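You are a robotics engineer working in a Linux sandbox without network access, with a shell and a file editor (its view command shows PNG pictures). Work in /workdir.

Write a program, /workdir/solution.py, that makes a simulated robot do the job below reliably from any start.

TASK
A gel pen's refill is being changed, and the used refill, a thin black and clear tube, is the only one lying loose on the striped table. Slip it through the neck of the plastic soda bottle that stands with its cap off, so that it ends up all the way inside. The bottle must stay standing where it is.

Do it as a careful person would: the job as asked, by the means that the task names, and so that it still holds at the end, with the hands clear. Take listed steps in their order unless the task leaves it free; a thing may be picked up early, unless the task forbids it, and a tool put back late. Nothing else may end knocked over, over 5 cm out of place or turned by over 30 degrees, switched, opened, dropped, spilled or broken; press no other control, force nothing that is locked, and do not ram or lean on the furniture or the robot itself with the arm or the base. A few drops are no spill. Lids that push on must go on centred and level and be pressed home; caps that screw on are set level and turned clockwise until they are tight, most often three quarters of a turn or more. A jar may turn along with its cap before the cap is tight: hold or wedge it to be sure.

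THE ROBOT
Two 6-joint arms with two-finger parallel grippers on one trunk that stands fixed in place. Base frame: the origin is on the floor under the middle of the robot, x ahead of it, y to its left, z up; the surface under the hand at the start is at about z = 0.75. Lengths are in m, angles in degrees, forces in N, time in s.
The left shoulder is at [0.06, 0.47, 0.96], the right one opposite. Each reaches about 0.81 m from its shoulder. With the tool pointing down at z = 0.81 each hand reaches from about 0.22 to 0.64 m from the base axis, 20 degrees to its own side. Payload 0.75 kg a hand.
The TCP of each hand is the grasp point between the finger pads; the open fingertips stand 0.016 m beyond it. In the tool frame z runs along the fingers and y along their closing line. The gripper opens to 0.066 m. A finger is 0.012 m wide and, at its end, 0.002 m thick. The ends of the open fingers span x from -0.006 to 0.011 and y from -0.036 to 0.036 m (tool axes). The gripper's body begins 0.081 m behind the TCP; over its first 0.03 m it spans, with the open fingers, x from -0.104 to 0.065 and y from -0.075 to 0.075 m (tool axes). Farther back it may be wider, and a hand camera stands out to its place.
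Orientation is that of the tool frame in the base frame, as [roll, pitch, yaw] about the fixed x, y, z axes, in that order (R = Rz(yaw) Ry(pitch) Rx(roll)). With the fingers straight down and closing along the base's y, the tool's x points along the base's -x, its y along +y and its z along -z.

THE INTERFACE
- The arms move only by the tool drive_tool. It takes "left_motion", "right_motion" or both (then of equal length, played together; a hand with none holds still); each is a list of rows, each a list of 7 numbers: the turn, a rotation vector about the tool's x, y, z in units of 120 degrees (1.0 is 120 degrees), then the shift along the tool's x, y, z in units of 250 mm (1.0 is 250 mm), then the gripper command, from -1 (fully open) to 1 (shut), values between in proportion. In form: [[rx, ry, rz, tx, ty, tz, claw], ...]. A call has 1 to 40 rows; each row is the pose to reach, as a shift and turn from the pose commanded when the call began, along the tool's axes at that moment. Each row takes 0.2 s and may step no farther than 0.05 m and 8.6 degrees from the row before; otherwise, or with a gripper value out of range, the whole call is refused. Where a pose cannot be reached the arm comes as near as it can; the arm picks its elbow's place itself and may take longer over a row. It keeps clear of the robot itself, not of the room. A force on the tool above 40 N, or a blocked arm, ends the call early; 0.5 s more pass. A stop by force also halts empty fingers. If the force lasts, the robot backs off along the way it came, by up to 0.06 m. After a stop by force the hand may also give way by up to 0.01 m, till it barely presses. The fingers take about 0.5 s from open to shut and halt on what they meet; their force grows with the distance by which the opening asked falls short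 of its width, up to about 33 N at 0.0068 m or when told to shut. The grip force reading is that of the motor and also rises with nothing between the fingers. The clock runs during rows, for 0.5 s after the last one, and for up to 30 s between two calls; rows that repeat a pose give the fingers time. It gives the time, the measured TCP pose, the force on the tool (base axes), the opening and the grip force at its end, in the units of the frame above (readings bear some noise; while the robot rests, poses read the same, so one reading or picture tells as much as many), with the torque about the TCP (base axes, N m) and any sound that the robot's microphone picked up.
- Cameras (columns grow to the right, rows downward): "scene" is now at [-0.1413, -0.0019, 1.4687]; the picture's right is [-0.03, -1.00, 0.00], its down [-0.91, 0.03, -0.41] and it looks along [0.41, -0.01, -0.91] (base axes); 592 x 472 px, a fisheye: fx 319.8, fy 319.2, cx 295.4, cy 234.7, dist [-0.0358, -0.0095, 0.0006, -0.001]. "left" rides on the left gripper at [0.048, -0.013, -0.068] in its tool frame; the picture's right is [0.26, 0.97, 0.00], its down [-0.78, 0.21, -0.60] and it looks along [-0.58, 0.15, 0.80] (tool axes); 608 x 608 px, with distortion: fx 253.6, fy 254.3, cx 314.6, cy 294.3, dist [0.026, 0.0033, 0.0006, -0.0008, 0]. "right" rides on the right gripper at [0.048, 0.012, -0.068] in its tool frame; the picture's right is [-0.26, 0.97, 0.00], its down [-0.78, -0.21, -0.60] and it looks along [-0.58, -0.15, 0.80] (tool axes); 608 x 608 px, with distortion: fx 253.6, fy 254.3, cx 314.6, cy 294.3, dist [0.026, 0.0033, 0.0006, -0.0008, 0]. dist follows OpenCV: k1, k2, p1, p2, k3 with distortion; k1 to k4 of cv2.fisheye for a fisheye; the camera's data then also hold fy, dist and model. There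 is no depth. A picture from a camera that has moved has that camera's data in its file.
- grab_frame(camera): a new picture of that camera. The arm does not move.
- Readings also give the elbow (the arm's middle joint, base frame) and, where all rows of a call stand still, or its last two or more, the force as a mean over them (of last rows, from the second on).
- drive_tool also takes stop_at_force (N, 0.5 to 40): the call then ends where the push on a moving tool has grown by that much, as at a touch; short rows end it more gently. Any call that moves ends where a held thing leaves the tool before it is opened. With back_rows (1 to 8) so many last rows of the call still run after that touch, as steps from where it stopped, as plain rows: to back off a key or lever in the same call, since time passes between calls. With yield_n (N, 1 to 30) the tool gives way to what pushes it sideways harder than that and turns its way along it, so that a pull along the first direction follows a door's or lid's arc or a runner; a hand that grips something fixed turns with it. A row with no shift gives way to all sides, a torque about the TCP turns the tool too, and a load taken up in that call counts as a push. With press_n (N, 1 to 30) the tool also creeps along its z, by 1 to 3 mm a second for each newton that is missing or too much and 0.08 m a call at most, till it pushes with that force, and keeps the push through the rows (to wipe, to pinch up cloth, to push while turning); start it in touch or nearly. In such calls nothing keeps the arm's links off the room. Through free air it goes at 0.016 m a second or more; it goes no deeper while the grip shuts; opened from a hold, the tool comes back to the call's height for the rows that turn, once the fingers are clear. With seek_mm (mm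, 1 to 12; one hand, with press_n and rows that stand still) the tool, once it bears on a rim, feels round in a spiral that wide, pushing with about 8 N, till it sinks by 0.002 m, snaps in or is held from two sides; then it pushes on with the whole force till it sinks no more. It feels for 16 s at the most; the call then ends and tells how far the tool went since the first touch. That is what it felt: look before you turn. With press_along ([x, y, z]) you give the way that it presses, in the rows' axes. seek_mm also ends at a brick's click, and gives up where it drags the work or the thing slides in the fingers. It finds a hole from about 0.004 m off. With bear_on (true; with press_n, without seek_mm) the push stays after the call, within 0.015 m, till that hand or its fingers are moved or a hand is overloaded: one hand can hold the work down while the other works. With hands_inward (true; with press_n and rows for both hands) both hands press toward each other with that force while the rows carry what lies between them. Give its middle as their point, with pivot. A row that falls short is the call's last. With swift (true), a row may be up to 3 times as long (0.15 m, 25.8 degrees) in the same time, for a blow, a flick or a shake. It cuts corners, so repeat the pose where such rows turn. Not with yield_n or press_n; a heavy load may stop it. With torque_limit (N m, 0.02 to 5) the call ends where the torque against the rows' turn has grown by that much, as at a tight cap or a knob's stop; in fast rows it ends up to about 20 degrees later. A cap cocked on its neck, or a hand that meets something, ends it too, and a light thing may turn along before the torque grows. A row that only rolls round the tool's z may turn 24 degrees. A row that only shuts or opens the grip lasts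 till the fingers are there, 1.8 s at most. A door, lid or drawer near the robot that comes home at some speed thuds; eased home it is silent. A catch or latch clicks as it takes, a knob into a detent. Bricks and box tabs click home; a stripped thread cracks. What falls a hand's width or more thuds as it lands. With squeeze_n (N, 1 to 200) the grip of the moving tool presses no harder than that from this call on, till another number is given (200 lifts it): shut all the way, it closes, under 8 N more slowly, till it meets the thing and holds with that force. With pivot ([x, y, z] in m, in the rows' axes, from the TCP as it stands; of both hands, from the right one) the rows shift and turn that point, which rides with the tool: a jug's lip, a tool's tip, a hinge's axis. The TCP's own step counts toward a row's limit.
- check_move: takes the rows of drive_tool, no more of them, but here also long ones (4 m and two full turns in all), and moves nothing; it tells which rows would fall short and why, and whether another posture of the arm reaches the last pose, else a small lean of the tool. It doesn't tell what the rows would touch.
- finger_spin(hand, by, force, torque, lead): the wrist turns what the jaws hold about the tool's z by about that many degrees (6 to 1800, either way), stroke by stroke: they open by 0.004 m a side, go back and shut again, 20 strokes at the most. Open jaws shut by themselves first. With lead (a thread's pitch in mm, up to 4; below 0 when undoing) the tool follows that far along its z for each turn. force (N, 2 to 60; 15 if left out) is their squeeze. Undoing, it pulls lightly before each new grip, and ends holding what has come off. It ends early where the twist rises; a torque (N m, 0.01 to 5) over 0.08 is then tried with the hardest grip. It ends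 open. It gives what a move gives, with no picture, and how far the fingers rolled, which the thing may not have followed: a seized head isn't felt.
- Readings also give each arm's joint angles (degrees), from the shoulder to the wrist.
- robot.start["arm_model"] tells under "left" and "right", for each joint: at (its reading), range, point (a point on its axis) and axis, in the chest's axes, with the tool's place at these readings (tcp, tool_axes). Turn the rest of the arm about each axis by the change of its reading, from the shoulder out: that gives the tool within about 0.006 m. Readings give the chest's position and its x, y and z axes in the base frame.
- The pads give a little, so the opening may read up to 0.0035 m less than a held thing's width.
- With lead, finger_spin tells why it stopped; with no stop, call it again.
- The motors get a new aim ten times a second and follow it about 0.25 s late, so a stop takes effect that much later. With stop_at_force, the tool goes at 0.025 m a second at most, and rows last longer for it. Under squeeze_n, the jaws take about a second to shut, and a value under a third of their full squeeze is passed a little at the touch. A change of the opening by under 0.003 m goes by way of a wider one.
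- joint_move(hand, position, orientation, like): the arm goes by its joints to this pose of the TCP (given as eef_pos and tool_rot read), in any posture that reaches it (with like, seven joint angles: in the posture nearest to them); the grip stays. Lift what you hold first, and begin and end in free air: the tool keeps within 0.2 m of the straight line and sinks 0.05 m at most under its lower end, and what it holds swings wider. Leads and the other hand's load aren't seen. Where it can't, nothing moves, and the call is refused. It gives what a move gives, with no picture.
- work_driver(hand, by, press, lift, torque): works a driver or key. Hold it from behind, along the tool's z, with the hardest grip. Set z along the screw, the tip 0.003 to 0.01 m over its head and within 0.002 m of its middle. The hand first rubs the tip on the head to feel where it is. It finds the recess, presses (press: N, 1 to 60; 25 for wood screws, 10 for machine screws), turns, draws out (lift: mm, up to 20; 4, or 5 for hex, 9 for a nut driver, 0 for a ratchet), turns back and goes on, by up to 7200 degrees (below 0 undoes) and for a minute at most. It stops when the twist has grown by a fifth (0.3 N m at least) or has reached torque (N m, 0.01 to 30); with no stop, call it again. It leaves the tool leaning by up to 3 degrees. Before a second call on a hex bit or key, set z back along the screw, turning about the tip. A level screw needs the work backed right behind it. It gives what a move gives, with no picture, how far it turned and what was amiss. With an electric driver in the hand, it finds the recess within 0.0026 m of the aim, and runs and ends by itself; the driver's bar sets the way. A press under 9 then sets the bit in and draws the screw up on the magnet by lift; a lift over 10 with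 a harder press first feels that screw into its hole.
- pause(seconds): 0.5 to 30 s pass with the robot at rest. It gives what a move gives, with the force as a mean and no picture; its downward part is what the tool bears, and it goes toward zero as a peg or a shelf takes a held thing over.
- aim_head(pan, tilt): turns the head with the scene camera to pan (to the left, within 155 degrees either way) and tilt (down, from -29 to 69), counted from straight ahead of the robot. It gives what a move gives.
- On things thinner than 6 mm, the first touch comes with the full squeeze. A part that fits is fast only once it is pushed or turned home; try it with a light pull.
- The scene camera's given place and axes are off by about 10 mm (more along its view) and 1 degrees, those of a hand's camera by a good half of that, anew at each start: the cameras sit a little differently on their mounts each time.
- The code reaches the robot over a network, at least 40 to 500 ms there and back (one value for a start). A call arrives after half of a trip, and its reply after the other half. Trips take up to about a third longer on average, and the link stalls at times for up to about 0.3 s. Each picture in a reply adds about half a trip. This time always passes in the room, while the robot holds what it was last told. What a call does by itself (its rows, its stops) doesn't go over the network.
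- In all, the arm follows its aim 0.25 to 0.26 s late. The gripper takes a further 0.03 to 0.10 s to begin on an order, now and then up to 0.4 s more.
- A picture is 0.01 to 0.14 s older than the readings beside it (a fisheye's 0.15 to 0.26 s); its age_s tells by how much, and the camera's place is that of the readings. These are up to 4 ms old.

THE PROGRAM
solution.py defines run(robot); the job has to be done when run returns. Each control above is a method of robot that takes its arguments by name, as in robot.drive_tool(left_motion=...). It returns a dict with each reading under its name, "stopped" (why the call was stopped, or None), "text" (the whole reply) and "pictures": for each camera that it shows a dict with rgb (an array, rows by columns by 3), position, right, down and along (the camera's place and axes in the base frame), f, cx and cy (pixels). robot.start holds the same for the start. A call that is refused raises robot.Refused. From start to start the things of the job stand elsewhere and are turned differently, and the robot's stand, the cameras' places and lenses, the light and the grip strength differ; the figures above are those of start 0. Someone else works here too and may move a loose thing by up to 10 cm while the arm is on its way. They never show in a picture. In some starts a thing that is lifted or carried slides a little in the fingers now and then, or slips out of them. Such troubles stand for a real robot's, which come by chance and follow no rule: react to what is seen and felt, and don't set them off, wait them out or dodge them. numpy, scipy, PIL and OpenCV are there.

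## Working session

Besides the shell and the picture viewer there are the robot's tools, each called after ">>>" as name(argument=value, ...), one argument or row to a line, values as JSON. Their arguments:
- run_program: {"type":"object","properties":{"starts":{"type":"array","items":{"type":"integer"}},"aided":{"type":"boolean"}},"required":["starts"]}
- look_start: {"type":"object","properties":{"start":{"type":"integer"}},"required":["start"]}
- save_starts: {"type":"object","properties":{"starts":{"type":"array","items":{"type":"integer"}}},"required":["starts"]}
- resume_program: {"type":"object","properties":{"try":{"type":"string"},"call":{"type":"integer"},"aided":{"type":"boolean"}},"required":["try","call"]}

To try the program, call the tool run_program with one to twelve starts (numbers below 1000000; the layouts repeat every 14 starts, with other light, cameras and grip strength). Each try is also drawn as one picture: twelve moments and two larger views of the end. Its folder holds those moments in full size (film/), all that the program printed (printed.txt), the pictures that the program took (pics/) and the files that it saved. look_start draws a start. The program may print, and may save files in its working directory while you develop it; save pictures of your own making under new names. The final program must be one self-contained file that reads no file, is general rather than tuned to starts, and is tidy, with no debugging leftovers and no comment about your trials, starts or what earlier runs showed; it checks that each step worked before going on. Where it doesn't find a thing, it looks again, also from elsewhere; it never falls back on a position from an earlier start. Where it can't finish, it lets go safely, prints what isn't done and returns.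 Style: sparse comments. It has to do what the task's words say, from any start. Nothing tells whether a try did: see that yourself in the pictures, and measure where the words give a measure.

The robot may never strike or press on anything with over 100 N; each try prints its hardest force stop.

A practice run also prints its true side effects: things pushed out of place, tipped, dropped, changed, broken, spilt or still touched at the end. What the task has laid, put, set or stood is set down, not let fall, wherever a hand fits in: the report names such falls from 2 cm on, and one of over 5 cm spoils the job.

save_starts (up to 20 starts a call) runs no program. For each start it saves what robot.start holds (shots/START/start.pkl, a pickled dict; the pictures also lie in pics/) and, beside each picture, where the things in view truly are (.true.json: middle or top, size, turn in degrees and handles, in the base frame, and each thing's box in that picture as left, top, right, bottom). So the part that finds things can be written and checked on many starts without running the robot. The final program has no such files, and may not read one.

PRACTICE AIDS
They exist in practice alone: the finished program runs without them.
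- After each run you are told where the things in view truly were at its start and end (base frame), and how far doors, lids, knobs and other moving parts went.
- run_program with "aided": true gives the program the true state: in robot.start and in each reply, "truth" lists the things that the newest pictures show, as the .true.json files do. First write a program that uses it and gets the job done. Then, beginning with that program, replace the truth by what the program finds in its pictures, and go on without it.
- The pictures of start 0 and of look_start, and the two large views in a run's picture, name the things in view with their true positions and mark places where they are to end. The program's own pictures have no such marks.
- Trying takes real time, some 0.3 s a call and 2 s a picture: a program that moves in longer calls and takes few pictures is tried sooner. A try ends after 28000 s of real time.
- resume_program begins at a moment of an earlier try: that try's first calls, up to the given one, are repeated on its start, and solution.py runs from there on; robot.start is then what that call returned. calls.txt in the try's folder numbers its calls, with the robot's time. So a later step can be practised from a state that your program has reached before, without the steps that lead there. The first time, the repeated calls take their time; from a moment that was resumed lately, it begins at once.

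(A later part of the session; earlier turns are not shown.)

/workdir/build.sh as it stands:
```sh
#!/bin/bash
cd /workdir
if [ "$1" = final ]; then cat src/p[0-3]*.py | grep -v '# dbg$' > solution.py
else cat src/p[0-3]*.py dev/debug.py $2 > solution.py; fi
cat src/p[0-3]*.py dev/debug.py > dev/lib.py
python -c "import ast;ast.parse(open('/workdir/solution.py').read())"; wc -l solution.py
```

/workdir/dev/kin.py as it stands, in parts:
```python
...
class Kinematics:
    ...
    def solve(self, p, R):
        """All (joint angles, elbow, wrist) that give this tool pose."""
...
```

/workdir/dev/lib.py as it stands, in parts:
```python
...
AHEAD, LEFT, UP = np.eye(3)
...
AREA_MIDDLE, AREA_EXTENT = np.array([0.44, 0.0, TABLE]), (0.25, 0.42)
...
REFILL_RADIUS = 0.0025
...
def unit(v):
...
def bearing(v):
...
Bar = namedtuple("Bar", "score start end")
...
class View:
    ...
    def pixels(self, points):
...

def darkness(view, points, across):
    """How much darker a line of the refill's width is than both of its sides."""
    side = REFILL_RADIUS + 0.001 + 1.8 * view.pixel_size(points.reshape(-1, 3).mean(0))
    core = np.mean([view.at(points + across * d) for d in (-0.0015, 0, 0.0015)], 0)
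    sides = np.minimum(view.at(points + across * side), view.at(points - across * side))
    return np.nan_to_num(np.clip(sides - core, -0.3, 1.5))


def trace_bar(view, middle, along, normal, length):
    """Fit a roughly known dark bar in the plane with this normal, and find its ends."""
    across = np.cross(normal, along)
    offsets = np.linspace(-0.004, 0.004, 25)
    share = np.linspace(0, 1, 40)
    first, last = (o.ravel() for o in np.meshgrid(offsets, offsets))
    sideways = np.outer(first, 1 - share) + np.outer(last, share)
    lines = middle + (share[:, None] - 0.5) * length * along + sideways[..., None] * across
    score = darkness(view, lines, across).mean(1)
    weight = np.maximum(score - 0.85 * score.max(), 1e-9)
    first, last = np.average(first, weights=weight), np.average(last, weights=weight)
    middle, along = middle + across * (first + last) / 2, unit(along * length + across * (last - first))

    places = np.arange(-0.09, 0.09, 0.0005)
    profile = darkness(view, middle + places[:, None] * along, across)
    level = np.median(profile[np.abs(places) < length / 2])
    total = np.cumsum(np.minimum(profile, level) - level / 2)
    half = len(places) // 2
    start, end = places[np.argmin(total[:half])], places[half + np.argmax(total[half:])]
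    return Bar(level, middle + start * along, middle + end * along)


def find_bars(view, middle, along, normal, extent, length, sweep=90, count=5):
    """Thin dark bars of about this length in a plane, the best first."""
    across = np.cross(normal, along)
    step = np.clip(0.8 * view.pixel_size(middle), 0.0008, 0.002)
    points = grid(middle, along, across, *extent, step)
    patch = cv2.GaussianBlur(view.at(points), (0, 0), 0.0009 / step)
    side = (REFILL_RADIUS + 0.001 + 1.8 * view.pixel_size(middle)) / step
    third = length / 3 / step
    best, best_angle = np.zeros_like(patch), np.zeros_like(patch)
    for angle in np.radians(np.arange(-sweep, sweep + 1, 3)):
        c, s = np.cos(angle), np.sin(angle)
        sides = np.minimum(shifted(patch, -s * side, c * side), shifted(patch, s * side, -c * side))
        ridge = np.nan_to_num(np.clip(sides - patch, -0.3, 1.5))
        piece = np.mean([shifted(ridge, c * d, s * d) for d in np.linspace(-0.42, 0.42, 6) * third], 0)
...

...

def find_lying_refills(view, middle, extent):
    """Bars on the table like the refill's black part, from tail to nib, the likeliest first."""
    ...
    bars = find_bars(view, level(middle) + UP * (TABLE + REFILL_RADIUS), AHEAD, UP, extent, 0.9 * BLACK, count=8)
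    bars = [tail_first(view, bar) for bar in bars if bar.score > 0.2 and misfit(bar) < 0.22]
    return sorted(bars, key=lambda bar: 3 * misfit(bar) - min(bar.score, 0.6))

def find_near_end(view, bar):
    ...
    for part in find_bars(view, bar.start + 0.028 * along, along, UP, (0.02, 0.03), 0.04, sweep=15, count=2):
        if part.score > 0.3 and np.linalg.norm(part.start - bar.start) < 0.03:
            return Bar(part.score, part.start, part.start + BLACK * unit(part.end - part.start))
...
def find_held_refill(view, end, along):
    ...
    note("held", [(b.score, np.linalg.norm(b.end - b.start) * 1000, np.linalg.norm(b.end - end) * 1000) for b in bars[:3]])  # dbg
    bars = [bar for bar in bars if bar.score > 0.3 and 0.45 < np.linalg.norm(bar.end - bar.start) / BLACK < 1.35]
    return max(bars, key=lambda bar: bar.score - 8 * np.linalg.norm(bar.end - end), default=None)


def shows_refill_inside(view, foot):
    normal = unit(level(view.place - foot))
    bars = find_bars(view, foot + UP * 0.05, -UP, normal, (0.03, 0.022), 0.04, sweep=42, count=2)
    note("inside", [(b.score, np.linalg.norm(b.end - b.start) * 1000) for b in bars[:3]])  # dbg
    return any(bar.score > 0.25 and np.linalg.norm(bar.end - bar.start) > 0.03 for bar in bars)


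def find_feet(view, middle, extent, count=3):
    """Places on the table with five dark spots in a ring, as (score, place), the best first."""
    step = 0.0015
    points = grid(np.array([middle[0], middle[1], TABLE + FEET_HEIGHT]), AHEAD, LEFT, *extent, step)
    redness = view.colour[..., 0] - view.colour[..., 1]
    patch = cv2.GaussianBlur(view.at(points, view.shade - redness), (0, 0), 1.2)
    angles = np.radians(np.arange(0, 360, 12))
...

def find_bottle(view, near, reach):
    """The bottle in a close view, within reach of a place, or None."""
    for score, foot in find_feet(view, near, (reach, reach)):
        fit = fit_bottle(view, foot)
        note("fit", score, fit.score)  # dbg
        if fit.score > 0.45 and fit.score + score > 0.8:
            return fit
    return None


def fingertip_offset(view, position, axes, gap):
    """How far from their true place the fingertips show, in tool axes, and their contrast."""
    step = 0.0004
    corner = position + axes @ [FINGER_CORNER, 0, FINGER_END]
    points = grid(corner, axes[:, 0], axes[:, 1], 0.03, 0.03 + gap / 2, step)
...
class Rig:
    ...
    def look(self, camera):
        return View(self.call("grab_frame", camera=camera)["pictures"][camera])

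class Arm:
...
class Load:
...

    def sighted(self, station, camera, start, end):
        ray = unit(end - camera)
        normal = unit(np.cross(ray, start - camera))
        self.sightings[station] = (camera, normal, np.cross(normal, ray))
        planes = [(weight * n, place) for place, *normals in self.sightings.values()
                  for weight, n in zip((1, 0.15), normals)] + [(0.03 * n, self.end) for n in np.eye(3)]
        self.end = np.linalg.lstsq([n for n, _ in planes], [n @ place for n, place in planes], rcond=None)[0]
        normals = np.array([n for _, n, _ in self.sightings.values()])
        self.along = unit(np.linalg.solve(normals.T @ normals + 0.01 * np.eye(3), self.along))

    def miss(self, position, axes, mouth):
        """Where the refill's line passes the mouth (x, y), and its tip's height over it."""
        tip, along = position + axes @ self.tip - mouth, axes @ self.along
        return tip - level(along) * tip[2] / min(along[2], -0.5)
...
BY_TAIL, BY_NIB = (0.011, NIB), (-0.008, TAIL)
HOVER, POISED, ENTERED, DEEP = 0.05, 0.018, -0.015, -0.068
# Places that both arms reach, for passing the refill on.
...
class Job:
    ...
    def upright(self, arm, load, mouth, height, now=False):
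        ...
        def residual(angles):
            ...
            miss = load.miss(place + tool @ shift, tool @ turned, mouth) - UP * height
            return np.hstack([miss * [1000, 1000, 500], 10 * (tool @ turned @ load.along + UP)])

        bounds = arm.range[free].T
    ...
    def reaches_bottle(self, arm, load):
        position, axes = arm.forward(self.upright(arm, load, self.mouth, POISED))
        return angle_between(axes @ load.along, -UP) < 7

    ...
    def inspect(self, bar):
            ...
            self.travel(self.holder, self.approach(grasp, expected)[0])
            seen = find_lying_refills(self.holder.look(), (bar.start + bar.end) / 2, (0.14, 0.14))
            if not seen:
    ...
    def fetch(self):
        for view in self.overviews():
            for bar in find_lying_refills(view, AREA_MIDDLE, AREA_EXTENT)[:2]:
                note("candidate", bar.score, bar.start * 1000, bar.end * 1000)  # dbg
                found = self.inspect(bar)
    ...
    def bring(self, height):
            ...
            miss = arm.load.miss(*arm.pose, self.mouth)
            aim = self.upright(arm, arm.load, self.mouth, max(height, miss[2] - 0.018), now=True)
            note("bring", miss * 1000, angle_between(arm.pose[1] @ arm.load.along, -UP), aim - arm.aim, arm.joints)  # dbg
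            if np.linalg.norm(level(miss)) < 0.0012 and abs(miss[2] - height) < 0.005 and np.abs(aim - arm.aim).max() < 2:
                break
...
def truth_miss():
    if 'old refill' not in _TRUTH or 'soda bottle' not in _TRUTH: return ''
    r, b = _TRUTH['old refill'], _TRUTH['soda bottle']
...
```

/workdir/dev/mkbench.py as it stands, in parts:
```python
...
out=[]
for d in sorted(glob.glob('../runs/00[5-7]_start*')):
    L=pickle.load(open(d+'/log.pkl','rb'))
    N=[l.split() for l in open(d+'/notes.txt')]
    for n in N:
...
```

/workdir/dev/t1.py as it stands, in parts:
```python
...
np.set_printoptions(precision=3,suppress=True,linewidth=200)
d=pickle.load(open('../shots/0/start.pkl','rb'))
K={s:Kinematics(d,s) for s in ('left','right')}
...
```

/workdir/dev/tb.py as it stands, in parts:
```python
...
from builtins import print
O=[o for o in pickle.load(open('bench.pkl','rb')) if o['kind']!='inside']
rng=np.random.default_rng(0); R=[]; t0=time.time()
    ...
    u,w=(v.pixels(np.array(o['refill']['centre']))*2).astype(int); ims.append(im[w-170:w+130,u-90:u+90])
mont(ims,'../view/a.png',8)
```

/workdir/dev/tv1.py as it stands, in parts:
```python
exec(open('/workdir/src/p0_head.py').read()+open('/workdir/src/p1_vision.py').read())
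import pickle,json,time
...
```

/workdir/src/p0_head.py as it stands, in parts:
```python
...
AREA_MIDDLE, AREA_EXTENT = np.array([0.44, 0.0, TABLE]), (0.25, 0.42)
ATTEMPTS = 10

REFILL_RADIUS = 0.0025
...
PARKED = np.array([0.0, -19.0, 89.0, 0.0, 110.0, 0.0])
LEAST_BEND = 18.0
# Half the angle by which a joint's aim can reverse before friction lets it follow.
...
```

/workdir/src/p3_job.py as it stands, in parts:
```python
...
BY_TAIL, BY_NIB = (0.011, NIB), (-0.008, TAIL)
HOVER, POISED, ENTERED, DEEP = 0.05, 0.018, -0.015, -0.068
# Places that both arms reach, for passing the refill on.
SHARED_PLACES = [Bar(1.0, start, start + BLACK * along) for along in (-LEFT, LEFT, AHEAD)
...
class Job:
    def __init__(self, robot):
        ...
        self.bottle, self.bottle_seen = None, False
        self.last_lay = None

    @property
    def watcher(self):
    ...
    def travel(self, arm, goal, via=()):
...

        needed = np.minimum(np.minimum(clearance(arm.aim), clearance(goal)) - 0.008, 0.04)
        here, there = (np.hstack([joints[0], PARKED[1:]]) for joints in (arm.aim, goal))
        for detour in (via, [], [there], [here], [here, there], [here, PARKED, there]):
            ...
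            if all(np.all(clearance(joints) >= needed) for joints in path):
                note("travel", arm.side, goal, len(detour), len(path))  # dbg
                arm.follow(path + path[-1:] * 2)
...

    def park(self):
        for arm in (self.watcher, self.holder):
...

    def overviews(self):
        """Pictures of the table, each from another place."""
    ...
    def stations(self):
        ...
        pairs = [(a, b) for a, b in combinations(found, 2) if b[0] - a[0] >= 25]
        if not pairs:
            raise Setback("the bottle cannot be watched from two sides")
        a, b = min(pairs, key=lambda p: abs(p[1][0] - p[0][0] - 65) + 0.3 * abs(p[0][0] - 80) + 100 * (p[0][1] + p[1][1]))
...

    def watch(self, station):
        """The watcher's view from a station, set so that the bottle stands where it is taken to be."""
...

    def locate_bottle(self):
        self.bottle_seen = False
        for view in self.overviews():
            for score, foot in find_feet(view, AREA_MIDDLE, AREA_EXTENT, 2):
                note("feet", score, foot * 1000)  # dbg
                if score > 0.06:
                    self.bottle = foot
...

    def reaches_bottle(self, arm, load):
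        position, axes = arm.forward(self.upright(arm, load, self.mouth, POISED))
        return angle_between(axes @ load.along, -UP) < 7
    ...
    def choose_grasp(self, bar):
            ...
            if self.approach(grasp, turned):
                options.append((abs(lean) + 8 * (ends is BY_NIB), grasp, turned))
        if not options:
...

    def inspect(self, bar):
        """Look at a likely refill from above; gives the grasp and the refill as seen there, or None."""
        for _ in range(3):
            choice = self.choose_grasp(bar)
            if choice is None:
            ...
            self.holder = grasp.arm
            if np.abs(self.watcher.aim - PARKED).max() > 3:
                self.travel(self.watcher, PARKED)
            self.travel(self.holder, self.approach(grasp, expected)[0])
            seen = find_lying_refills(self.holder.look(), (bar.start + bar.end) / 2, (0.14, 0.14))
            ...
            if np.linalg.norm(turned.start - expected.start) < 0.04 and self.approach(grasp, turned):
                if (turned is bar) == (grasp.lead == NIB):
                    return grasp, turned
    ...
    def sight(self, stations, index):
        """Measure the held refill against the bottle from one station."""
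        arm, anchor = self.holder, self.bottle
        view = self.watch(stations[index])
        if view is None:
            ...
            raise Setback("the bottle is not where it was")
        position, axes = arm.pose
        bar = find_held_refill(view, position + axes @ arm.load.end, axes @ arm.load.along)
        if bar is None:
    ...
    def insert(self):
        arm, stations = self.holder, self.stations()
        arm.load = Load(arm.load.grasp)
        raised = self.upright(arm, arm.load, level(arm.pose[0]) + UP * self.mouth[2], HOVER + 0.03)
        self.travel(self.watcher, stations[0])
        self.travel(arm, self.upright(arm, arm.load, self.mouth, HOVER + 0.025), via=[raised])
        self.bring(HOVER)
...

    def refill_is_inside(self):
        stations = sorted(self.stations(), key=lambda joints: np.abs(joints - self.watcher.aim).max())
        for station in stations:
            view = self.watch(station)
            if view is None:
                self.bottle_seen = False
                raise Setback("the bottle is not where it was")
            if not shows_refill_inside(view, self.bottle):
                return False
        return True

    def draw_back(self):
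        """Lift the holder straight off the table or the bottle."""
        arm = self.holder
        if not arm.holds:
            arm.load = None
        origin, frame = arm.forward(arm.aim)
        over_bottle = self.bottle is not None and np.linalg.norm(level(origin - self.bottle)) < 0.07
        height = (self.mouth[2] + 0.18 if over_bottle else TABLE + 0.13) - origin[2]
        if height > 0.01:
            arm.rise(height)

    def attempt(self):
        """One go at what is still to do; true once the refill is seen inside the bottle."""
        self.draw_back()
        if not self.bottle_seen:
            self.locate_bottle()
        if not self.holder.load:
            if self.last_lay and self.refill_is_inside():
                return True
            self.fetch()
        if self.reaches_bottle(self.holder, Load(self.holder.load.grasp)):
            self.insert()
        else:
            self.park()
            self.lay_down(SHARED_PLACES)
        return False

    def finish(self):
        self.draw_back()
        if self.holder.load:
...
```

View /workdir/view/a.png

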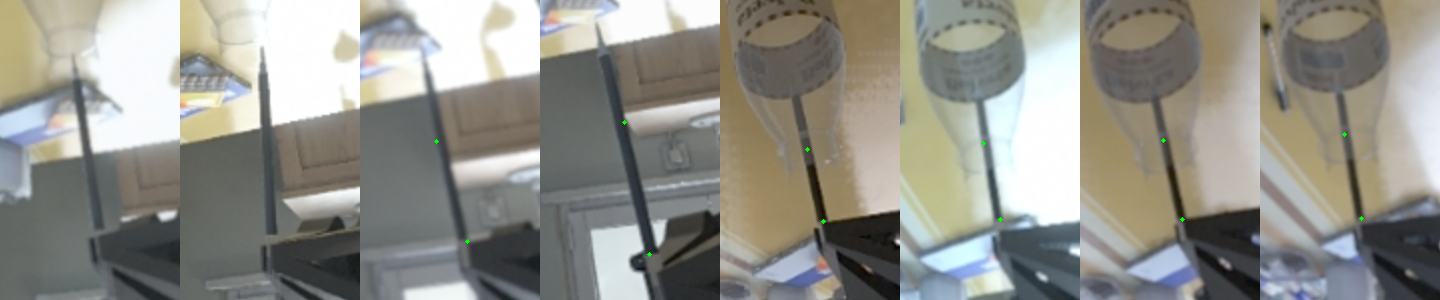

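```bash
cd /workdir; python - <<'E'
p='/workdir/src/p1_vision.py'; s=open(p).read()
a=s.index('def darkness('); b=s.index('def find_bars(')
s=s[:a]+'''def darkness(view, points, across):
    """How much darker a line of the refill's width is than both of its sides."""
    side = REFILL_RADIUS + 0.001 + 1.8 * view.pixel_size(points.reshape(-1, 3).mean(0))
    core = np.mean([view.at(points + across * d) for d in (-0.0015, 0, 0.0015)], 0)
    sides = np.minimum(view.at(points + across * side), view.at(points - across * side))
    return np.nan_to_num(sides - core)


def evened(contrast):
    """Contrast that saturates, so that a bright background counts no more than a dull one."""
    return np.tanh(np.maximum(contrast, -0.2) / 0.5)


def centre_line(view, start, end, normal):
    across = np.cross(normal, unit(end - start))
    first, last = np.reshape(np.meshgrid(*[np.linspace(-0.004, 0.004, 25)] * 2), (2, -1))
    lines = np.linspace(start + np.outer(first, across), end + np.outer(last, across), 40)
    contrast = darkness(view, lines, across).clip(0)
    score = (contrast / (contrast.max(1, keepdims=True) + 0.15)).mean(0)
    weight = np.maximum(score - 0.9 * score.max(), 1e-9)
    return start + across * np.average(first, weights=weight), end + across * np.average(last, weights=weight)


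def trace_bar(view, middle, along, normal, length):
    """Fit a roughly known dark bar in the plane with this normal, and find its ends."""
    def reach(way):
        places = np.arange(0, 0.09, 0.0005)
        profile = darkness(view, middle + np.outer(places, way), across)
        rough = places[np.argmax(np.cumsum(np.minimum(evened(profile), score) - 0.45 * score))]
        last = places >= rough - 0.03
        local = np.median(profile[last & (places <= max(rough - 0.008, 0))])
        return places[np.argmax(np.cumsum((np.minimum(profile, local) - 0.55 * local) * last * (places <= rough)))]

    start, end = middle - along * length / 2, middle + along * length / 2
    for _ in range(2):
        start, end = centre_line(view, start, end, normal)
        middle, along = (start + end) / 2, unit(end - start)
        across = np.cross(normal, along)
        score = np.median(evened(darkness(view, np.linspace(start, end), across)))
        start, end = middle - along * max(reach(-along), 0.004), middle + along * max(reach(along), 0.004)
    return Bar(score, start, end)


'''+s[b:]
s=s.replace("ridge = np.nan_to_num(np.clip(sides - patch, -0.3, 1.5))","ridge = evened(np.nan_to_num(sides - patch))")
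s=s.replace("bar.score - 8 * np.linalg.norm(bar.end - end)","bar.score - 10 * np.linalg.norm(bar.end - end)")
s=s.replace("bar.score > 0.2 and misfit","bar.score > 0.35 and misfit").replace("3 * misfit(bar) - min(bar.score, 0.6)","3 * misfit(bar) - bar.score").replace("part.score > 0.3 ","part.score > 0.5 ").replace("bar.score > 0.25 and np","bar.score > 0.4 and np")
open(p,'w').write(s)
E
./build.sh; cd dev; python tb.py; cat > tl.py <<'E'
from lib import *
import pickle,glob,sys,lib
from builtins import print
S,H,Nn,FS=[],[],[],[]
for d in sorted(glob.glob('../runs/00[5-7]_start*')):
    L=pickle.load(open(d+'/log.pkl','rb')); t=L[0][2]['truth']; t=t['things'] if isinstance(t,dict) else t
    c=np.array([o for o in t if o['name']=='old refill'][0]['centre']); c[2]=.7525
    for n in [l.split() for l in open(d+'/notes.txt')]:
        if n[1] not in('candidate','seen','near'): continue
        v=View(list(L[int(n[0][1:])-1][2]['pictures'].values())[0])
        if n[1]=='near':
            b=find_near_end(v,Bar(1,c+LEFT*.028,c-LEFT*.047)); Nn.append((b.score,(b.start-c)[1]*1000,bearing(b.end-b.start))); continue
        bars=find_lying_refills(v,AREA_MIDDLE,AREA_EXTENT) if n[1]=='candidate' else find_lying_refills(v,c,(.14,.14))
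        b=bars[0]; (S if n[1]=='candidate' else H).append((len(bars),b.score,np.linalg.norm(b.end-b.start)*1000,np.linalg.norm(b.start-c-LEFT*.028)*1000,bearing(b.end-b.start)))
        FS+=[(n[1],x.score,np.linalg.norm(x.end-x.start)*1000,*x.start[:2]) for x in bars[1:]]
for A in (S,H,Nn): print(np.percentile(A,[0,50,100],axis=0).T.round(2).tolist())
print(lib._fmt(FS))
I=[]
for o in pickle.load(open('bench.pkl','rb')):
    v=View(o['pic']); fit=BottleFit(*max(o['fits'],key=lambda x:x[0]+x[1][0])[1]); B=o['B']
    v.place,v.axes=B+(v.place-fit.foot)@fit.axes,fit.axes.T@v.axes
    r=shows_refill_inside(v,B); x=[float(k) for k in lib._NOTES[-1].replace('(',' ').replace(')',' ').split()[2:4]] or [0,0]
    I.append((o['kind']=='inside',r,*x))
I=np.array(I,float)
for k in (0,1): print('inside' if k else 'empty',np.percentile(I[I[:,0]==k,1:],[0,50,95,100],axis=0).T.round(2).tolist())
E
python tl.py
```

```text
989 solution.py
time 0.07763139786927596
0 115 none 0 centre 0.11+-0.47 max 1.4 tip 0.29+-0.55 max 1.5 end -0.2+-0.9 max 4 whole 108 end max 3 minscore 0.89
1 115 none 0 centre -0.29+-0.63 max 2.5 tip -0.24+-0.85 max 2.1 end 0.7+-2.9 max 12 whole 85 end max 9 minscore 0.73
007_start8411:40 1 [ 2.5  0.   6.5 45.5  0.9]
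007_start8411:62 1 [-1.  -1.9 12.4 90.5  0.8]
006_start9:35 1 [-1.8  0.  -0.3 64.   0.9]
007_start7005:56 1 [-0.5 -1.4 10.1 82.   0.7]
007_start5603:51 1 [-0.5 -0.6  9.5 81.   0.8]
006_start4:34 1 [-1.4  0.  -5.3 57.5  0.8]
007_start2805:33 0 [ 1.4  0.  -1.1 70.5  1. ]
006_start3:38 1 [-1.4  0.   8.  81.   0.7]
[[1.0, 1.0, 3.0], [0.65, 0.83, 0.93], [70.0, 72.5, 77.0], [5.43, 14.98, 36.26], [-90.86, -89.76, -88.76]]
[[1.0, 1.0, 4.0], [0.82, 0.97, 0.99], [69.5, 73.0, 81.0], [0.42, 6.77, 13.75], [-94.23, -90.14, -86.35]]
[[0.73, 0.95, 0.99], [17.43, 27.81, 43.93], [-93.89, -90.09, -85.92]]
((candidate 0.39 64.50 0.55 0.42) (candidate 0.43 59.50 0.68 0.39) (candidate 0.40 60.50 0.48 0.39) (seen 0.44 73.00 0.55 0.19) (candidate 0.38 68.50 0.51 0.40) (candidate 0.37 90.00 0.44 -0.33) (seen 0.44 84.00 0.51 0.26) (candidate 0.36 58.50 0.52 0.38) (seen 0.40 68.00 0.56 0.24) (seen 0.44 78.00 0.35 0.14) (seen 0.42 79.00 0.35 0.14) (seen 0.48 62.50 0.59 0.18) (candidate 0.46 65.00 0.52 0.42) (candidate 0.35 58.50 0.50 0.36))
empty [[0.0, 0.0, 1.0, 1.0], [0.03, 0.36, 0.56, 0.65], [8.0, 19.5, 48.0, 52.5]]
inside [[1.0, 1.0, 1.0, 1.0], [0.65, 0.83, 0.94, 0.97], [33.0, 42.0, 71.95, 80.5]]
```

```bash
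cd /workdir/dev; cat > ti.py <<'E'
from lib import *
import pickle,lib
from mont import mont
from builtins import print
I=[]
for o in pickle.load(open('bench.pkl','rb')):
    v=View(o['pic']); fit=BottleFit(*max(o['fits'],key=lambda x:x[0]+x[1][0])[1]); B=o['B']
    v.place,v.axes=B+(v.place-fit.foot)@fit.axes,fit.axes.T@v.axes
    r=shows_refill_inside(v,B); x=[float(k) for k in lib._NOTES[-1].replace('(',' ').replace(')',' ').split()[2:3]] or [0]
    u,w=v.pixels(B+UP*0.07).astype(int)
    I.append((o['kind']=='inside',r,x[0],cv2.resize(np.asarray(o['pic']['rgb'])[w-55:w+45,u-35:u+35,::-1],None,fx=2.5,fy=2.5)))
for k in (0,1): print('inside' if k else 'empty',np.percentile([(float(i[1]),i[2]) for i in I if i[0]==k],[0,5,50,95,100],axis=0).T.round(2).tolist())
E=sorted([i for i in I if not i[0]],key=lambda i:-i[1]-i[2])[:4]+sorted([i for i in I if i[0]],key=lambda i:i[2])[:4]
mont([e[3] for e in E],'../view/a.png',8,[e[2] for e in E])
E
python ti.py
```

```text
empty [[0.0, 0.0, 0.0, 1.0, 1.0], [0.03, 0.24, 0.36, 0.56, 0.65]]
inside [[1.0, 1.0, 1.0, 1.0, 1.0], [0.65, 0.7, 0.83, 0.94, 0.97]]
```

View /workdir/view/a.png

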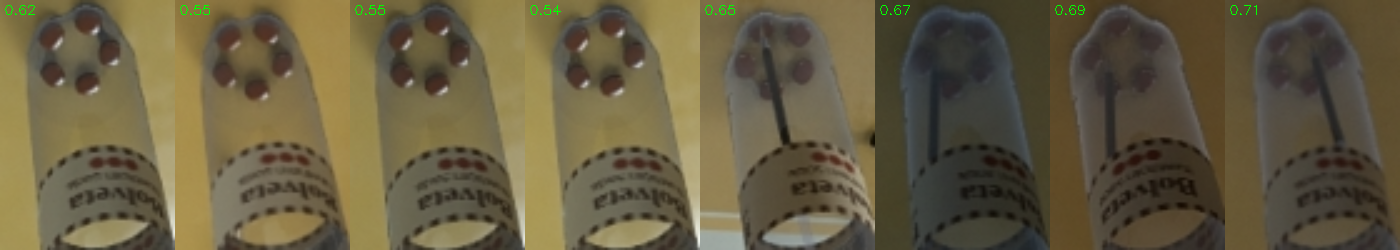

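```bash
cd /workdir; python - <<'E'
def sub(s,a,b):
    assert s.count(a)==1,(s.count(a),a); return s.replace(a,b)
p='/workdir/src/p1_vision.py'; s=open(p).read()
a=s.index('def shows_refill_inside('); b=s.index('def find_feet(')
s=s[:a]+'''def shows_refill_inside(view, foot):
    """Whether a dark line crosses the bottle's clear band between its feet and its label."""
    away = view.place - foot
    across, slope = unit(np.cross(UP, away)), away[2] / np.linalg.norm(level(away))
    low, high = (FEET_RADIUS + 0.008) * slope, DASH_HEIGHTS[0] - 0.01 - 0.8 * BOTTLE_RADIUS * slope
    offset, slant = np.reshape(np.meshgrid(np.arange(-0.028, 0.028, 0.0005), np.arange(-0.009, 0.009, 0.0005)), (2, -1))
    lines = np.linspace(foot + UP * low + np.outer(offset - slant, across),
                        foot + UP * high + np.outer(offset + slant, across), 20)
    note("inside", np.percentile(darkness(view, lines, across), 20, axis=0).max(), (high - low) * 1000)  # dbg
    return np.percentile(darkness(view, lines, across), 20, axis=0).max() > 0.2


'''+s[b:]
a=s.index('def find_bottle('); b=s.index('def fingertip_offset(')
s=s[:a]+'''def find_bottle(view, near, reach):
    """The standing bottle in a close view, within reach of a place, or None."""
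    fits = []
    for score, foot in find_feet(view, near, (reach, reach), 4):
        fit = fit_bottle(view, foot)
        note("fit", score, fit.score)  # dbg
        if fit.score > 0.5 and fit.score + score > 0.72 and angle_between(fit.axes[:, 2], UP) < 8:
            fits.append((fit.score + score, fit))
            if fit.score > 0.75:
                break
    return max(fits, key=lambda entry: entry[0])[1] if fits else None


'''+s[b:]
s=sub(s,"def find_feet(view, middle, extent, count=3)","def find_feet(view, middle, extent, count)")
s=sub(s,"def find_lying_refills(view, middle, extent)","def find_lying_refills(view, middle, extent, least)")
s=sub(s,"bar.score > 0.35 and misfit","bar.score > least and misfit")
s=sub(s,"bar.score > 0.3 and 0.45 <","bar.score > 0.45 and 0.4 <")
open(p,'w').write(s)

p='/workdir/src/p2_arms.py'; s=open(p).read()
a=s.index('    def sighted('); b=s.index('    def miss(')
s=s[:a]+'''    def sighted(self, station, camera, start, end):
        """Each sighting gives a plane through the refill and, if all its black part shows, one through its end."""
        ray = unit(end - camera)
        normal = unit(np.cross(ray, start - camera))
        trust = 0.15 / (1 + ((np.linalg.norm(end - start) - BLACK) / 0.006) ** 2)
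        self.sightings[station] = (camera, normal, trust * np.cross(normal, ray))
        planes = [(n, place) for place, *normals in self.sightings.values() for n in normals]
        planes += [(0.03 * n, self.end) for n in np.eye(3)]
        self.end = np.linalg.lstsq([n for n, _ in planes], [n @ place for n, place in planes], rcond=None)[0]
        normals = np.array([n for _, n, _ in self.sightings.values()])
        self.along = unit(np.linalg.solve(normals.T @ normals + 0.01 * np.eye(3), self.along))

'''+s[b:]
open(p,'w').write(s)

p='/workdir/src/p3_job.py'; s=open(p).read()
s=sub(s,"(bar.start + bar.end) / 2, (0.14, 0.14))","(bar.start + bar.end) / 2, (0.14, 0.14), 0.6)")
s=sub(s,"AREA_MIDDLE, AREA_EXTENT)[:2]","AREA_MIDDLE, AREA_EXTENT, 0.5)[:2]")
s=sub(s,'''            return np.hstack([miss * [1000, 1000, 500], 10 * (tool @ turned @ load.along + UP)])
''','''            stretch = max(EASY_BEND - angles[2], 0)
            return np.hstack([miss * [1000, 1000, 500], 10 * (tool @ turned @ load.along + UP), 0.15 * stretch])
''')
s=sub(s,"-UP) < 7","-UP) < 11")
s=sub(s,"0.05, 0.018, -0.015","0.05, 0.022, -0.015")
s=sub(s,'''            aim = self.upright(arm, arm.load, self.mouth, max(height, miss[2] - 0.018), now=True)
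''','''            aside = np.linalg.norm(level(miss))
            aim = self.upright(arm, arm.load, self.mouth, max(height, miss[2] - 0.018 * (aside < 0.005)), now=True)
''')
s=sub(s,'''np.linalg.norm(level(miss)) < 0.0012 and abs(miss[2] - height) < 0.005 and np.abs(aim - arm.aim).max() < 2:''','''aside < 0.0015 and abs(miss[2] - height) < 0.007 and np.abs(aim - arm.aim).max() < 2:''')
open(p,'w').write(s)
p='/workdir/src/p0_head.py'; s=open(p).read()
s=sub(s,"LEAST_BEND = 18.0","LEAST_BEND, EASY_BEND = 18.0, 32.0")
open(p,'w').write(s)
E
./build.sh; cd dev; python ti.py; cat > tr.py <<'E'
from lib import *
import lib,pickle
from builtins import print
class R: pass
r=R(); r.start=pickle.load(open('../shots/0/start.pkl','rb')); j=Job(r)
print('bottle grid: per holder L/R: reach(+/-) and station separation')
for x in (0.26,0.32,0.38,0.44,0.5,0.56,0.61):
    row=[]
    for y in (0.08,0.0,-0.08,-0.16,-0.24,-0.32):
        j.bottle=np.array([x,y,TABLE]); c=''
        for arm in j.rig.arms:
            j.holder=arm; ok=j.reaches_bottle(arm,Load(Grasp(arm,*BY_TAIL,0)))
            try: j.stations(); n=[float(k) for k in lib._NOTES[-1].replace('(',' ').replace(')',' ').split()[2:]]; t='%3d/%2d/%2d'%(n[0],n[2]-n[0],max(n[1],n[3])*100)
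            except Setback: t='   none  '
            c+=(arm.side[0].upper() if ok else '-')+t+' '
        row.append(c)
    print(x,'|'.join(row))
E
python tr.py
```

```text
1001 solution.py
empty [[0.0, 0.0, 0.0, 0.0, 0.0], [0.0, 0.0, 0.01, 0.03, 0.04]]
inside [[1.0, 1.0, 1.0, 1.0, 1.0], [0.4, 0.43, 0.6, 0.77, 0.89]]
bottle grid: per holder L/R: reach(+/-) and station separation
0.26 L 80/65/25 R 85/65/25 |L 80/65/25 R 80/65/25 |L 85/65/25 R 80/65/25 |L 90/65/25 R 85/65/25 |L 90/65/25 R 85/65/28 |L 85/35/25 R 90/55/33 
0.32 L 80/65/25 R 80/65/25 |L 80/65/25 R 80/65/25 |L 80/65/25 R 80/65/25 |L 80/65/25 R 80/65/25 |L 80/65/25 R 80/65/28 |- 75/40/25 R 75/65/40 
0.38 L 80/65/25 R 80/65/25 |L 80/65/25 R 80/65/25 |L 80/65/25 R 80/65/25 |L 80/65/25 R 80/65/28 |L 80/65/25 R 75/65/33 |- 70/40/28 R 70/50/33 
0.44 L 80/65/25 R 80/65/25 |L 80/65/25 R 80/65/25 |L 80/65/25 R 80/65/25 |L 80/65/25 R 70/65/28 |L 80/65/25 R 75/50/33 |- 70/40/25 R 70/45/40 
0.5 L 70/65/28 R 80/65/25 |L 80/65/25 R 80/65/25 |L 80/65/25 R 70/65/28 |L 80/65/25 R 70/60/33 |- 80/65/25 R 70/45/33 |- 70/35/25 R 70/35/40 
0.56 L 70/60/33 R 75/65/28 |L 70/65/28 R 70/65/28 |L 75/65/28 R 70/60/33 |L 80/65/25 R 70/55/40 |- 80/65/25 R 70/40/40 |- 70/30/25 R 70/30/40 
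0.61 L 70/50/33 R 70/60/28 |L 70/50/28 R 70/50/28 |L 70/60/28 R 70/50/33 |- 70/65/28 R 75/40/40 |- 70/60/25 R 70/35/40 |- 70/30/25 R   none   Traceback (most recent call last):
  File "/workdir/dev/ti.py", line 13, in <module>
    E=sorted([i for i in I if not i[0]],key=lambda i:-i[1]-i[2])[:4]+sorted([i for i in I if i[0]],key=lambda i:i[2])[:4]
      ~~~~~~^^^^^^^^^^^^^^^^^^^^^^^^^^^^^^^^^^^^^^^^^^^^^^^^^^^^
  File "/workdir/dev/ti.py", line 13, in <lambda>
    E=sorted([i for i in I if not i[0]],key=lambda i:-i[1]-i[2])[:4]+sorted([i for i in I if i[0]],key=lambda i:i[2])[:4]
                                                     ^^^^^
TypeError: The numpy boolean negative, the `-` operator, is not supported, use the `~` operator or the logical_not function instead.
```

```bash
cd /workdir; python - <<'E'
def sub(s,a,b):
    assert s.count(a)==1,(s.count(a),a); return s.replace(a,b)
def between(s,a,b,new):
    i=s.index(a); j=s.index(b,i) if b else len(s); return s[:i]+new+s[j:]
p='/workdir/src/p3_job.py'; s=open(p).read()
s=sub(s,'''        self.last_lay = None
''','''        self.last_lay = None
        self.view_angles = VIEW_ANGLES[0]
''')
s=sub(s,'''# Places that both''','''# For each attempt, the two sides to watch from, in degrees round from the holding arm.
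VIEW_ANGLES = [(80, 145), (92, 135), (70, 125), (100, 155)] * 3
# Places that both''')
s=sub(s,'''        needed = np.minimum(np.minimum(clearance(arm.aim), clearance(goal)) - 0.008, 0.04)
''','''        needed = np.minimum(np.clip(clearance(goal), 0.008, 0.045), clearance(arm.aim)) - 0.008
''')
s=sub(s,'len(detour), len(path))','len(detour), len(path), np.array(clearance(goal)) * 1000)')
s=between(s,'    def park(self):','    def overviews','''    def draw_back(self):
        """Lift the holder straight off the table or the bottle."""
        arm = self.holder
        if not arm.holds:
            arm.load = None
        height = arm.forward(arm.aim)[0][2] - TABLE
        clear = BOTTLE_HEIGHT + 0.18 if height > BOTTLE_HEIGHT else 0.11
        if clear - height > 0.01:
            arm.rise(clear - height)

    def rest(self, arm):
        posture = PARKED
        if arm.load:
            spot = level(arm.shoulder) + 0.44 * unit(level(AREA_MIDDLE - arm.shoulder))
            posture = self.upright(arm, arm.load, spot + UP * self.mouth[2], CARRIED)
        else:
            arm.opening = OPEN
        if np.abs(arm.aim - posture).max() > 3:
            self.travel(arm, posture)

    def park(self):
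        self.draw_back()
        self.rest(self.watcher)
        self.rest(self.holder)

''')
s=between(s,'''        if not pairs:
''','    def watch(','''        first, second = self.view_angles
        best = min(pairs, default=(), key=lambda p: abs(p[1][0] - p[0][0] - second + first) + 0.3 * abs(p[0][0] - first)
                   + 100 * (p[0][1] + p[1][1]))
        note("stations", [b[:2] for b in best])  # dbg
        return [joints for _, _, joints in best]

''')
s=sub(s,"score > 0.06","score > 0.05")
s=sub(s,'''            if np.abs(self.watcher.aim - PARKED).max() > 3:
                self.travel(self.watcher, PARKED)
''','''            self.rest(self.watcher)
''')
s=sub(s,'''        for _ in range(3):
            choice''','''        for last_look in (False, False, True):
            choice''')
s=sub(s,"if (turned is bar) == (grasp.lead == NIB):","if last_look or (turned is bar) == (grasp.lead == NIB):")
s=sub(s,"HOVER, POISED, ENTERED, DEEP = 0.05,","# Heights of the refill's tip over the bottle's rim.\nCARRIED, HOVER, POISED, ENTERED, DEEP = 0.075, 0.05,")
s=sub(s,"HOVER + 0.03","CARRIED"); s=sub(s,"HOVER + 0.025","CARRIED")
s=sub(s,'''        arm.load = Load(arm.load.grasp)
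''','''        if not stations:
            raise Setback("the bottle cannot be watched from two sides")
        arm.load = Load(arm.load.grasp)
''')
s=between(s,'    def refill_is_inside',None,'''    def refill_is_inside(self):
        stations = sorted(self.stations(), key=lambda joints: np.abs(joints - self.watcher.aim).max())
        return bool(stations) and all(shows_refill_inside(self.watch_again(s), self.bottle) for s in stations)

    def attempt(self):
        """One go at what is still to do."""
        self.park()
        if not self.bottle_seen:
            self.locate_bottle()
        if not self.holder.load:
            if self.last_lay and self.refill_is_inside():
                return
            self.fetch()
        if not self.reaches_bottle(self.holder.load.grasp):
            self.lay_down(SHARED_PLACES)
            self.fetch()
        self.insert()
        self.draw_back()
        if not self.refill_is_inside():
            raise Setback("the refill was let go but is not seen in the bottle")

    def finish(self):
        self.park()
        if self.holder.load:
            self.lay_down([self.last_lay, *SHARED_PLACES])
            self.park()


def succeeds(step):
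    try:
        step()
    except Setback as setback:
        print(f"Setback: {setback}.")
        return False
    return True


def run(robot):
    job, done = Job(robot), False
    for angles in VIEW_ANGLES:
        job.view_angles = angles
        done = succeeds(job.attempt)
        if done:
            break
    if not any(succeeds(job.finish) for _ in range(3)):
        print("Not done: the hands could not be emptied and parked.")
    print("The refill is in the bottle." if done else "Not done: the refill was not seen inside the bottle.")
''')
s=sub(s,'''    def reaches_bottle(self, arm, load):
''','''    def reaches_bottle(self, grasp):
        arm, load = grasp.arm, Load(grasp)
''')
s=between(s,'''                options.append((abs(lean)''','    def inspect','''                cost = abs(lean) + 8 * (ends is BY_NIB) + 5 * (arm is not self.holder) + 30 * (not self.reaches_bottle(grasp))
                options.append((cost, grasp, turned))
        return min(options, key=lambda option: option[0])[1:] if options else None

''')
s=between(s,'''        arm, anchor = self.holder, self.bottle
''','''        position, axes = arm.pose
        bar = find_held''','''        arm, view = self.holder, self.watch_again(stations[index])
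''')
s=sub(s,'''    def locate_bottle(self):
        self.bottle_seen = False
''','''    def watch_again(self, station):
        before, view = self.bottle, self.watch(station)
        self.bottle_seen = view is not None
        if view is None or self.bottle is not before:
            raise Setback("the bottle is not seen where it was")
        return view

    def locate_bottle(self):
''')
open(p,'w').write(s)
p='/workdir/src/p0_head.py'; s=open(p).read(); s=sub(s,"ATTEMPTS = 10\n",""); open(p,'w').write(s)
E
cat > dev/inject.py <<'E'

_inner = _run
def _run(robot):
    mode = {461: 'drop', 463: 'relay', 372: 'shift', 425: 'giveup', 481: 'drop2', 457: 'relay', 311: 'drop2', 506: 'drop'}[round(_TRUTH['soda bottle']['centre'][0] * 1000)]
    print('mode', mode); state = {}
    def once(k):
        first = k not in state; state[k] = 1; return first
    insert, bring, reaches, inspect = Job.insert, Job.bring, Job.reaches_bottle, Job.inspect
    def drop(arm):
        arm.grip(0.012); arm.grip(0)
    if mode == 'drop':
        def f(s):
            if once(1): s.rest(s.holder); drop(s.holder); raise Setback('injected drop')
            insert(s)
        Job.insert = f
    if mode == 'drop2':
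        def f(s, h):
            if once(1):
                a = s.holder; a.follow(a.path([s.upright(a, a.load, s.mouth + LEFT * 0.06, HOVER)])); drop(a)
            bring(s, h)
        Job.bring = f
    if mode == 'relay':
        Job.reaches_bottle = lambda s, g: g.arm.side == 'right' and reaches(s, g)
    if mode == 'shift':
        def f(s):
            if once(1): s.bottle = s.bottle + [0.07, -0.07, 0]
            insert(s)
        def g(s, bar):
            d = np.array([-0.07, 0.07, 0]) * once(2)
            return inspect(s, Bar(bar.score, bar.start + d, bar.end + d))
        Job.insert, Job.inspect = f, g
    if mode == 'giveup':
        del VIEW_ANGLES[2:]
        def f(s, h):
            bring(s, h)
            if h == DEEP: raise Setback('injected failure')
        Job.bring = f
    _inner(robot)
E
./build.sh dbg dev/inject.py; wc -l src/*
```

```text
1049 solution.py
   98 src/p0_head.py
  287 src/p1_vision.py
  211 src/p2_arms.py
  373 src/p3_job.py
  969 total
```

>>> run_program(
  starts=[31,33,39,35,37],
  aided=true,
)

```text
start 31: the program ran to its end; ended at 876 s after 513 calls; force stops 0; side effects: pen refill is still touched; picture: runs/008_start31/film.png
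truly, at the start (base frame, m): old refill middle [0.431, 0.086, 0.752], turned 0.0 degrees; soda bottle middle [0.461, -0.094, 0.865], turned 118.0 degrees
truly, at the end (base frame, m): old refill middle [-0.488, 0.013, 1.036], turned 68.0 degrees; soda bottle middle [0.461, -0.094, 0.865], turned 118.0 degrees
truly, parts that move: case lid turns from 0 (shut) to 170 (open) degrees: -0 at the start, -0 to -0 on the way, -0 at the end
#1 mode drop
#30 Setback: injected drop.
#130 Setback: the refill did not come into line with the neck.
#147 Setback: the held refill was not seen.
#170 Setback: the held refill was not seen.
#190 Setback: the held refill was not seen.
#213 Setback: the held refill was not seen.
#230 Setback: the held refill was not seen.
#251 Setback: the held refill was not seen.
#277 Setback: the held refill was not seen.
#308 Setback: the held refill was not seen.
#335 Setback: the held refill was not seen.
#355 Setback: the held refill was not seen.
#408 Setback: the table was not felt.
#460 Setback: the table was not felt.
#514 Setback: the table was not felt.
#514 Not done: the hands could not be emptied and parked.
#514 Not done: the refill was not seen inside the bottle.
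calls 514 pics 29 cpu 37

start 33: the program ran to its end; ended at 112 s after 82 calls; force stops 0; side effects: none; picture: runs/008_start33/film.png
truly, at the start (base frame, m): old refill middle [0.431, 0.036, 0.752], turned 0.0 degrees; soda bottle middle [0.463, -0.203, 0.865], turned 3.0 degrees
truly, at the end (base frame, m): old refill middle [0.297, -0.032, 0.753], turned -5.0 degrees; soda bottle middle [0.463, -0.203, 0.865], turned 3.0 degrees
truly, parts that move: upper notebook cover turns from 0 (shut) to 178 (open) degrees: -0 at the start, -0 to -0 on the way, -0 at the end; lower notebook cover turns from 0 (shut) to 178 (open) degrees: -0 at the start, -0 to -0 on the way, -0 at the end; case lid turns from 0 (shut) to 170 (open) degrees: -0 at the start, -0 to -0 on the way, -0 at the end
#1 mode relay
#64 Setback: the left arm has no free way.
#65 Setback: the left arm has no free way.
#65 Setback: the left arm has no free way.
#65 Setback: the left arm has no free way.
#65 Setback: the left arm has no free way.
#65 Setback: the left arm has no free way.
#65 Setback: the left arm has no free way.
#65 Setback: the left arm has no free way.
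#65 Setback: the left arm has no free way.
#65 Setback: the left arm has no free way.
#65 Setback: the left arm has no free way.
#65 Setback: the left arm has no free way.
#83 Not done: the refill was not seen inside the bottle.
calls 83 pics 9 cpu 7

start 39: the program ran to its end; ended at 136 s after 70 calls; force stops 0; side effects: none; picture: runs/008_start39/film.png
truly, at the start (base frame, m): old refill middle [0.431, 0.086, 0.752], turned 0.0 degrees; soda bottle middle [0.372, -0.074, 0.865], turned -37.0 degrees
truly, at the end (base frame, m): old refill middle [0.382, -0.088, 0.818], turned -124.0 degrees; soda bottle middle [0.372, -0.074, 0.865], turned -37.0 degrees; wooden bead middle [0.5, 0.385, 0.771], turned 160.0 degrees; wooden bead middle [0.486, 0.358, 0.771], turned -90.0 degrees; wooden bead middle [0.495, 0.371, 0.771], turned 35.0 degrees
truly, parts that move: case lid turns from 0 (shut) to 170 (open) degrees: -0 at the start, -0 to -0 on the way, -0 at the end; upper notebook cover turns from 0 (shut) to 178 (open) degrees: -0 at the start, -0 to -0 on the way, -0 at the end; lower notebook cover turns from 0 (shut) to 178 (open) degrees: -0 at the start, -0 to -0 on the way, -0 at the end
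#1 mode shift
#37 Setback: the bottle is not seen where it was.
#71 The refill is in the bottle.
calls 71 pics 18 cpu 13

start 35: the program ran to its end; ended at 153 s after 90 calls; force stops 0; side effects: none; picture: runs/008_start35/film.png
truly, at the start (base frame, m): old refill middle [0.381, 0.036, 0.752], turned 0.0 degrees; soda bottle middle [0.425, -0.136, 0.865], turned 80.0 degrees; wooden bead middle [0.45, 0.335, 0.771], turned 160.0 degrees; wooden bead middle [0.445, 0.321, 0.771], turned 35.0 degrees; wooden bead middle [0.436, 0.308, 0.771], turned -90.0 degrees; wooden bead middle [0.464, 0.328, 0.771], turned -175.0 degrees; case lid middle [0.484, 0.331, 0.779], turned to -0.0 degrees (shut 0.0, open 170.0); wooden bead middle [0.459, 0.314, 0.771], turned 60.0 degrees
truly, at the end (base frame, m): old refill middle [0.384, 0.035, 0.753], turned 1.0 degrees; soda bottle middle [0.425, -0.136, 0.865], turned 80.0 degrees; wooden bead middle [0.45, 0.335, 0.771], turned 160.0 degrees; wooden bead middle [0.445, 0.321, 0.771], turned 35.0 degrees; wooden bead middle [0.436, 0.308, 0.771], turned -90.0 degrees; wooden bead middle [0.464, 0.328, 0.771], turned -175.0 degrees; case lid middle [0.484, 0.331, 0.779], turned to -0.0 degrees (shut 0.0, open 170.0); wooden bead middle [0.459, 0.314, 0.771], turned 60.0 degrees; wooden bead middle [0.45, 0.301, 0.771], turned -65.0 degrees
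truly, parts that move: case lid turns from 0 (shut) to 170 (open) degrees: -0 at the start, -0 to -0 on the way, -0 at the end
#1 mode giveup
#48 Setback: injected failure.
#72 Setback: injected failure.
#91 Not done: the refill was not seen inside the bottle.
calls 91 pics 17 cpu 12

start 37: the program ran to its end; ended at 790 s after 301 calls; force stops 0; side effects: none; picture: runs/008_start37/film.png
truly, at the start (base frame, m): old refill middle [0.431, 0.136, 0.752], turned 0.0 degrees; soda bottle middle [0.481, -0.024, 0.865], turned 66.0 degrees
truly, at the end (base frame, m): old refill middle [0.545, 0.075, 0.753], turned -63.0 degrees; soda bottle middle [0.481, -0.024, 0.865], turned 66.0 degrees
truly, parts that move: case lid turns from 0 (shut) to 170 (open) degrees: -0 at the start, -0 to -0 on the way, -0 at the end; upper notebook cover turns from 0 (shut) to 178 (open) degrees: -0 at the start, -0 to -0 on the way, -0 at the end; lower notebook cover turns from 0 (shut) to 178 (open) degrees: -0 at the start, -0 to -0 on the way, -0 at the end; binder clip lever turns from 0 (shut) to 38 (open) degrees: -0 at the start, -0 to -0 on the way, -0 at the end
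#1 mode drop2
#31 Setback: the refill slipped out of the fingers.
#57 Setback: no refill was found within reach.
#81 Setback: no refill was found within reach.
#105 Setback: no refill was found within reach.
#131 Setback: no refill was found within reach.
#155 Setback: no refill was found within reach.
#179 Setback: no refill was found within reach.
#203 Setback: no refill was found within reach.
#229 Setback: no refill was found within reach.
#253 Setback: no refill was found within reach.
#277 Setback: no refill was found within reach.
#301 Setback: no refill was found within reach.
#302 Not done: the refill was not seen inside the bottle.
calls 302 pics 106 cpu 104
```

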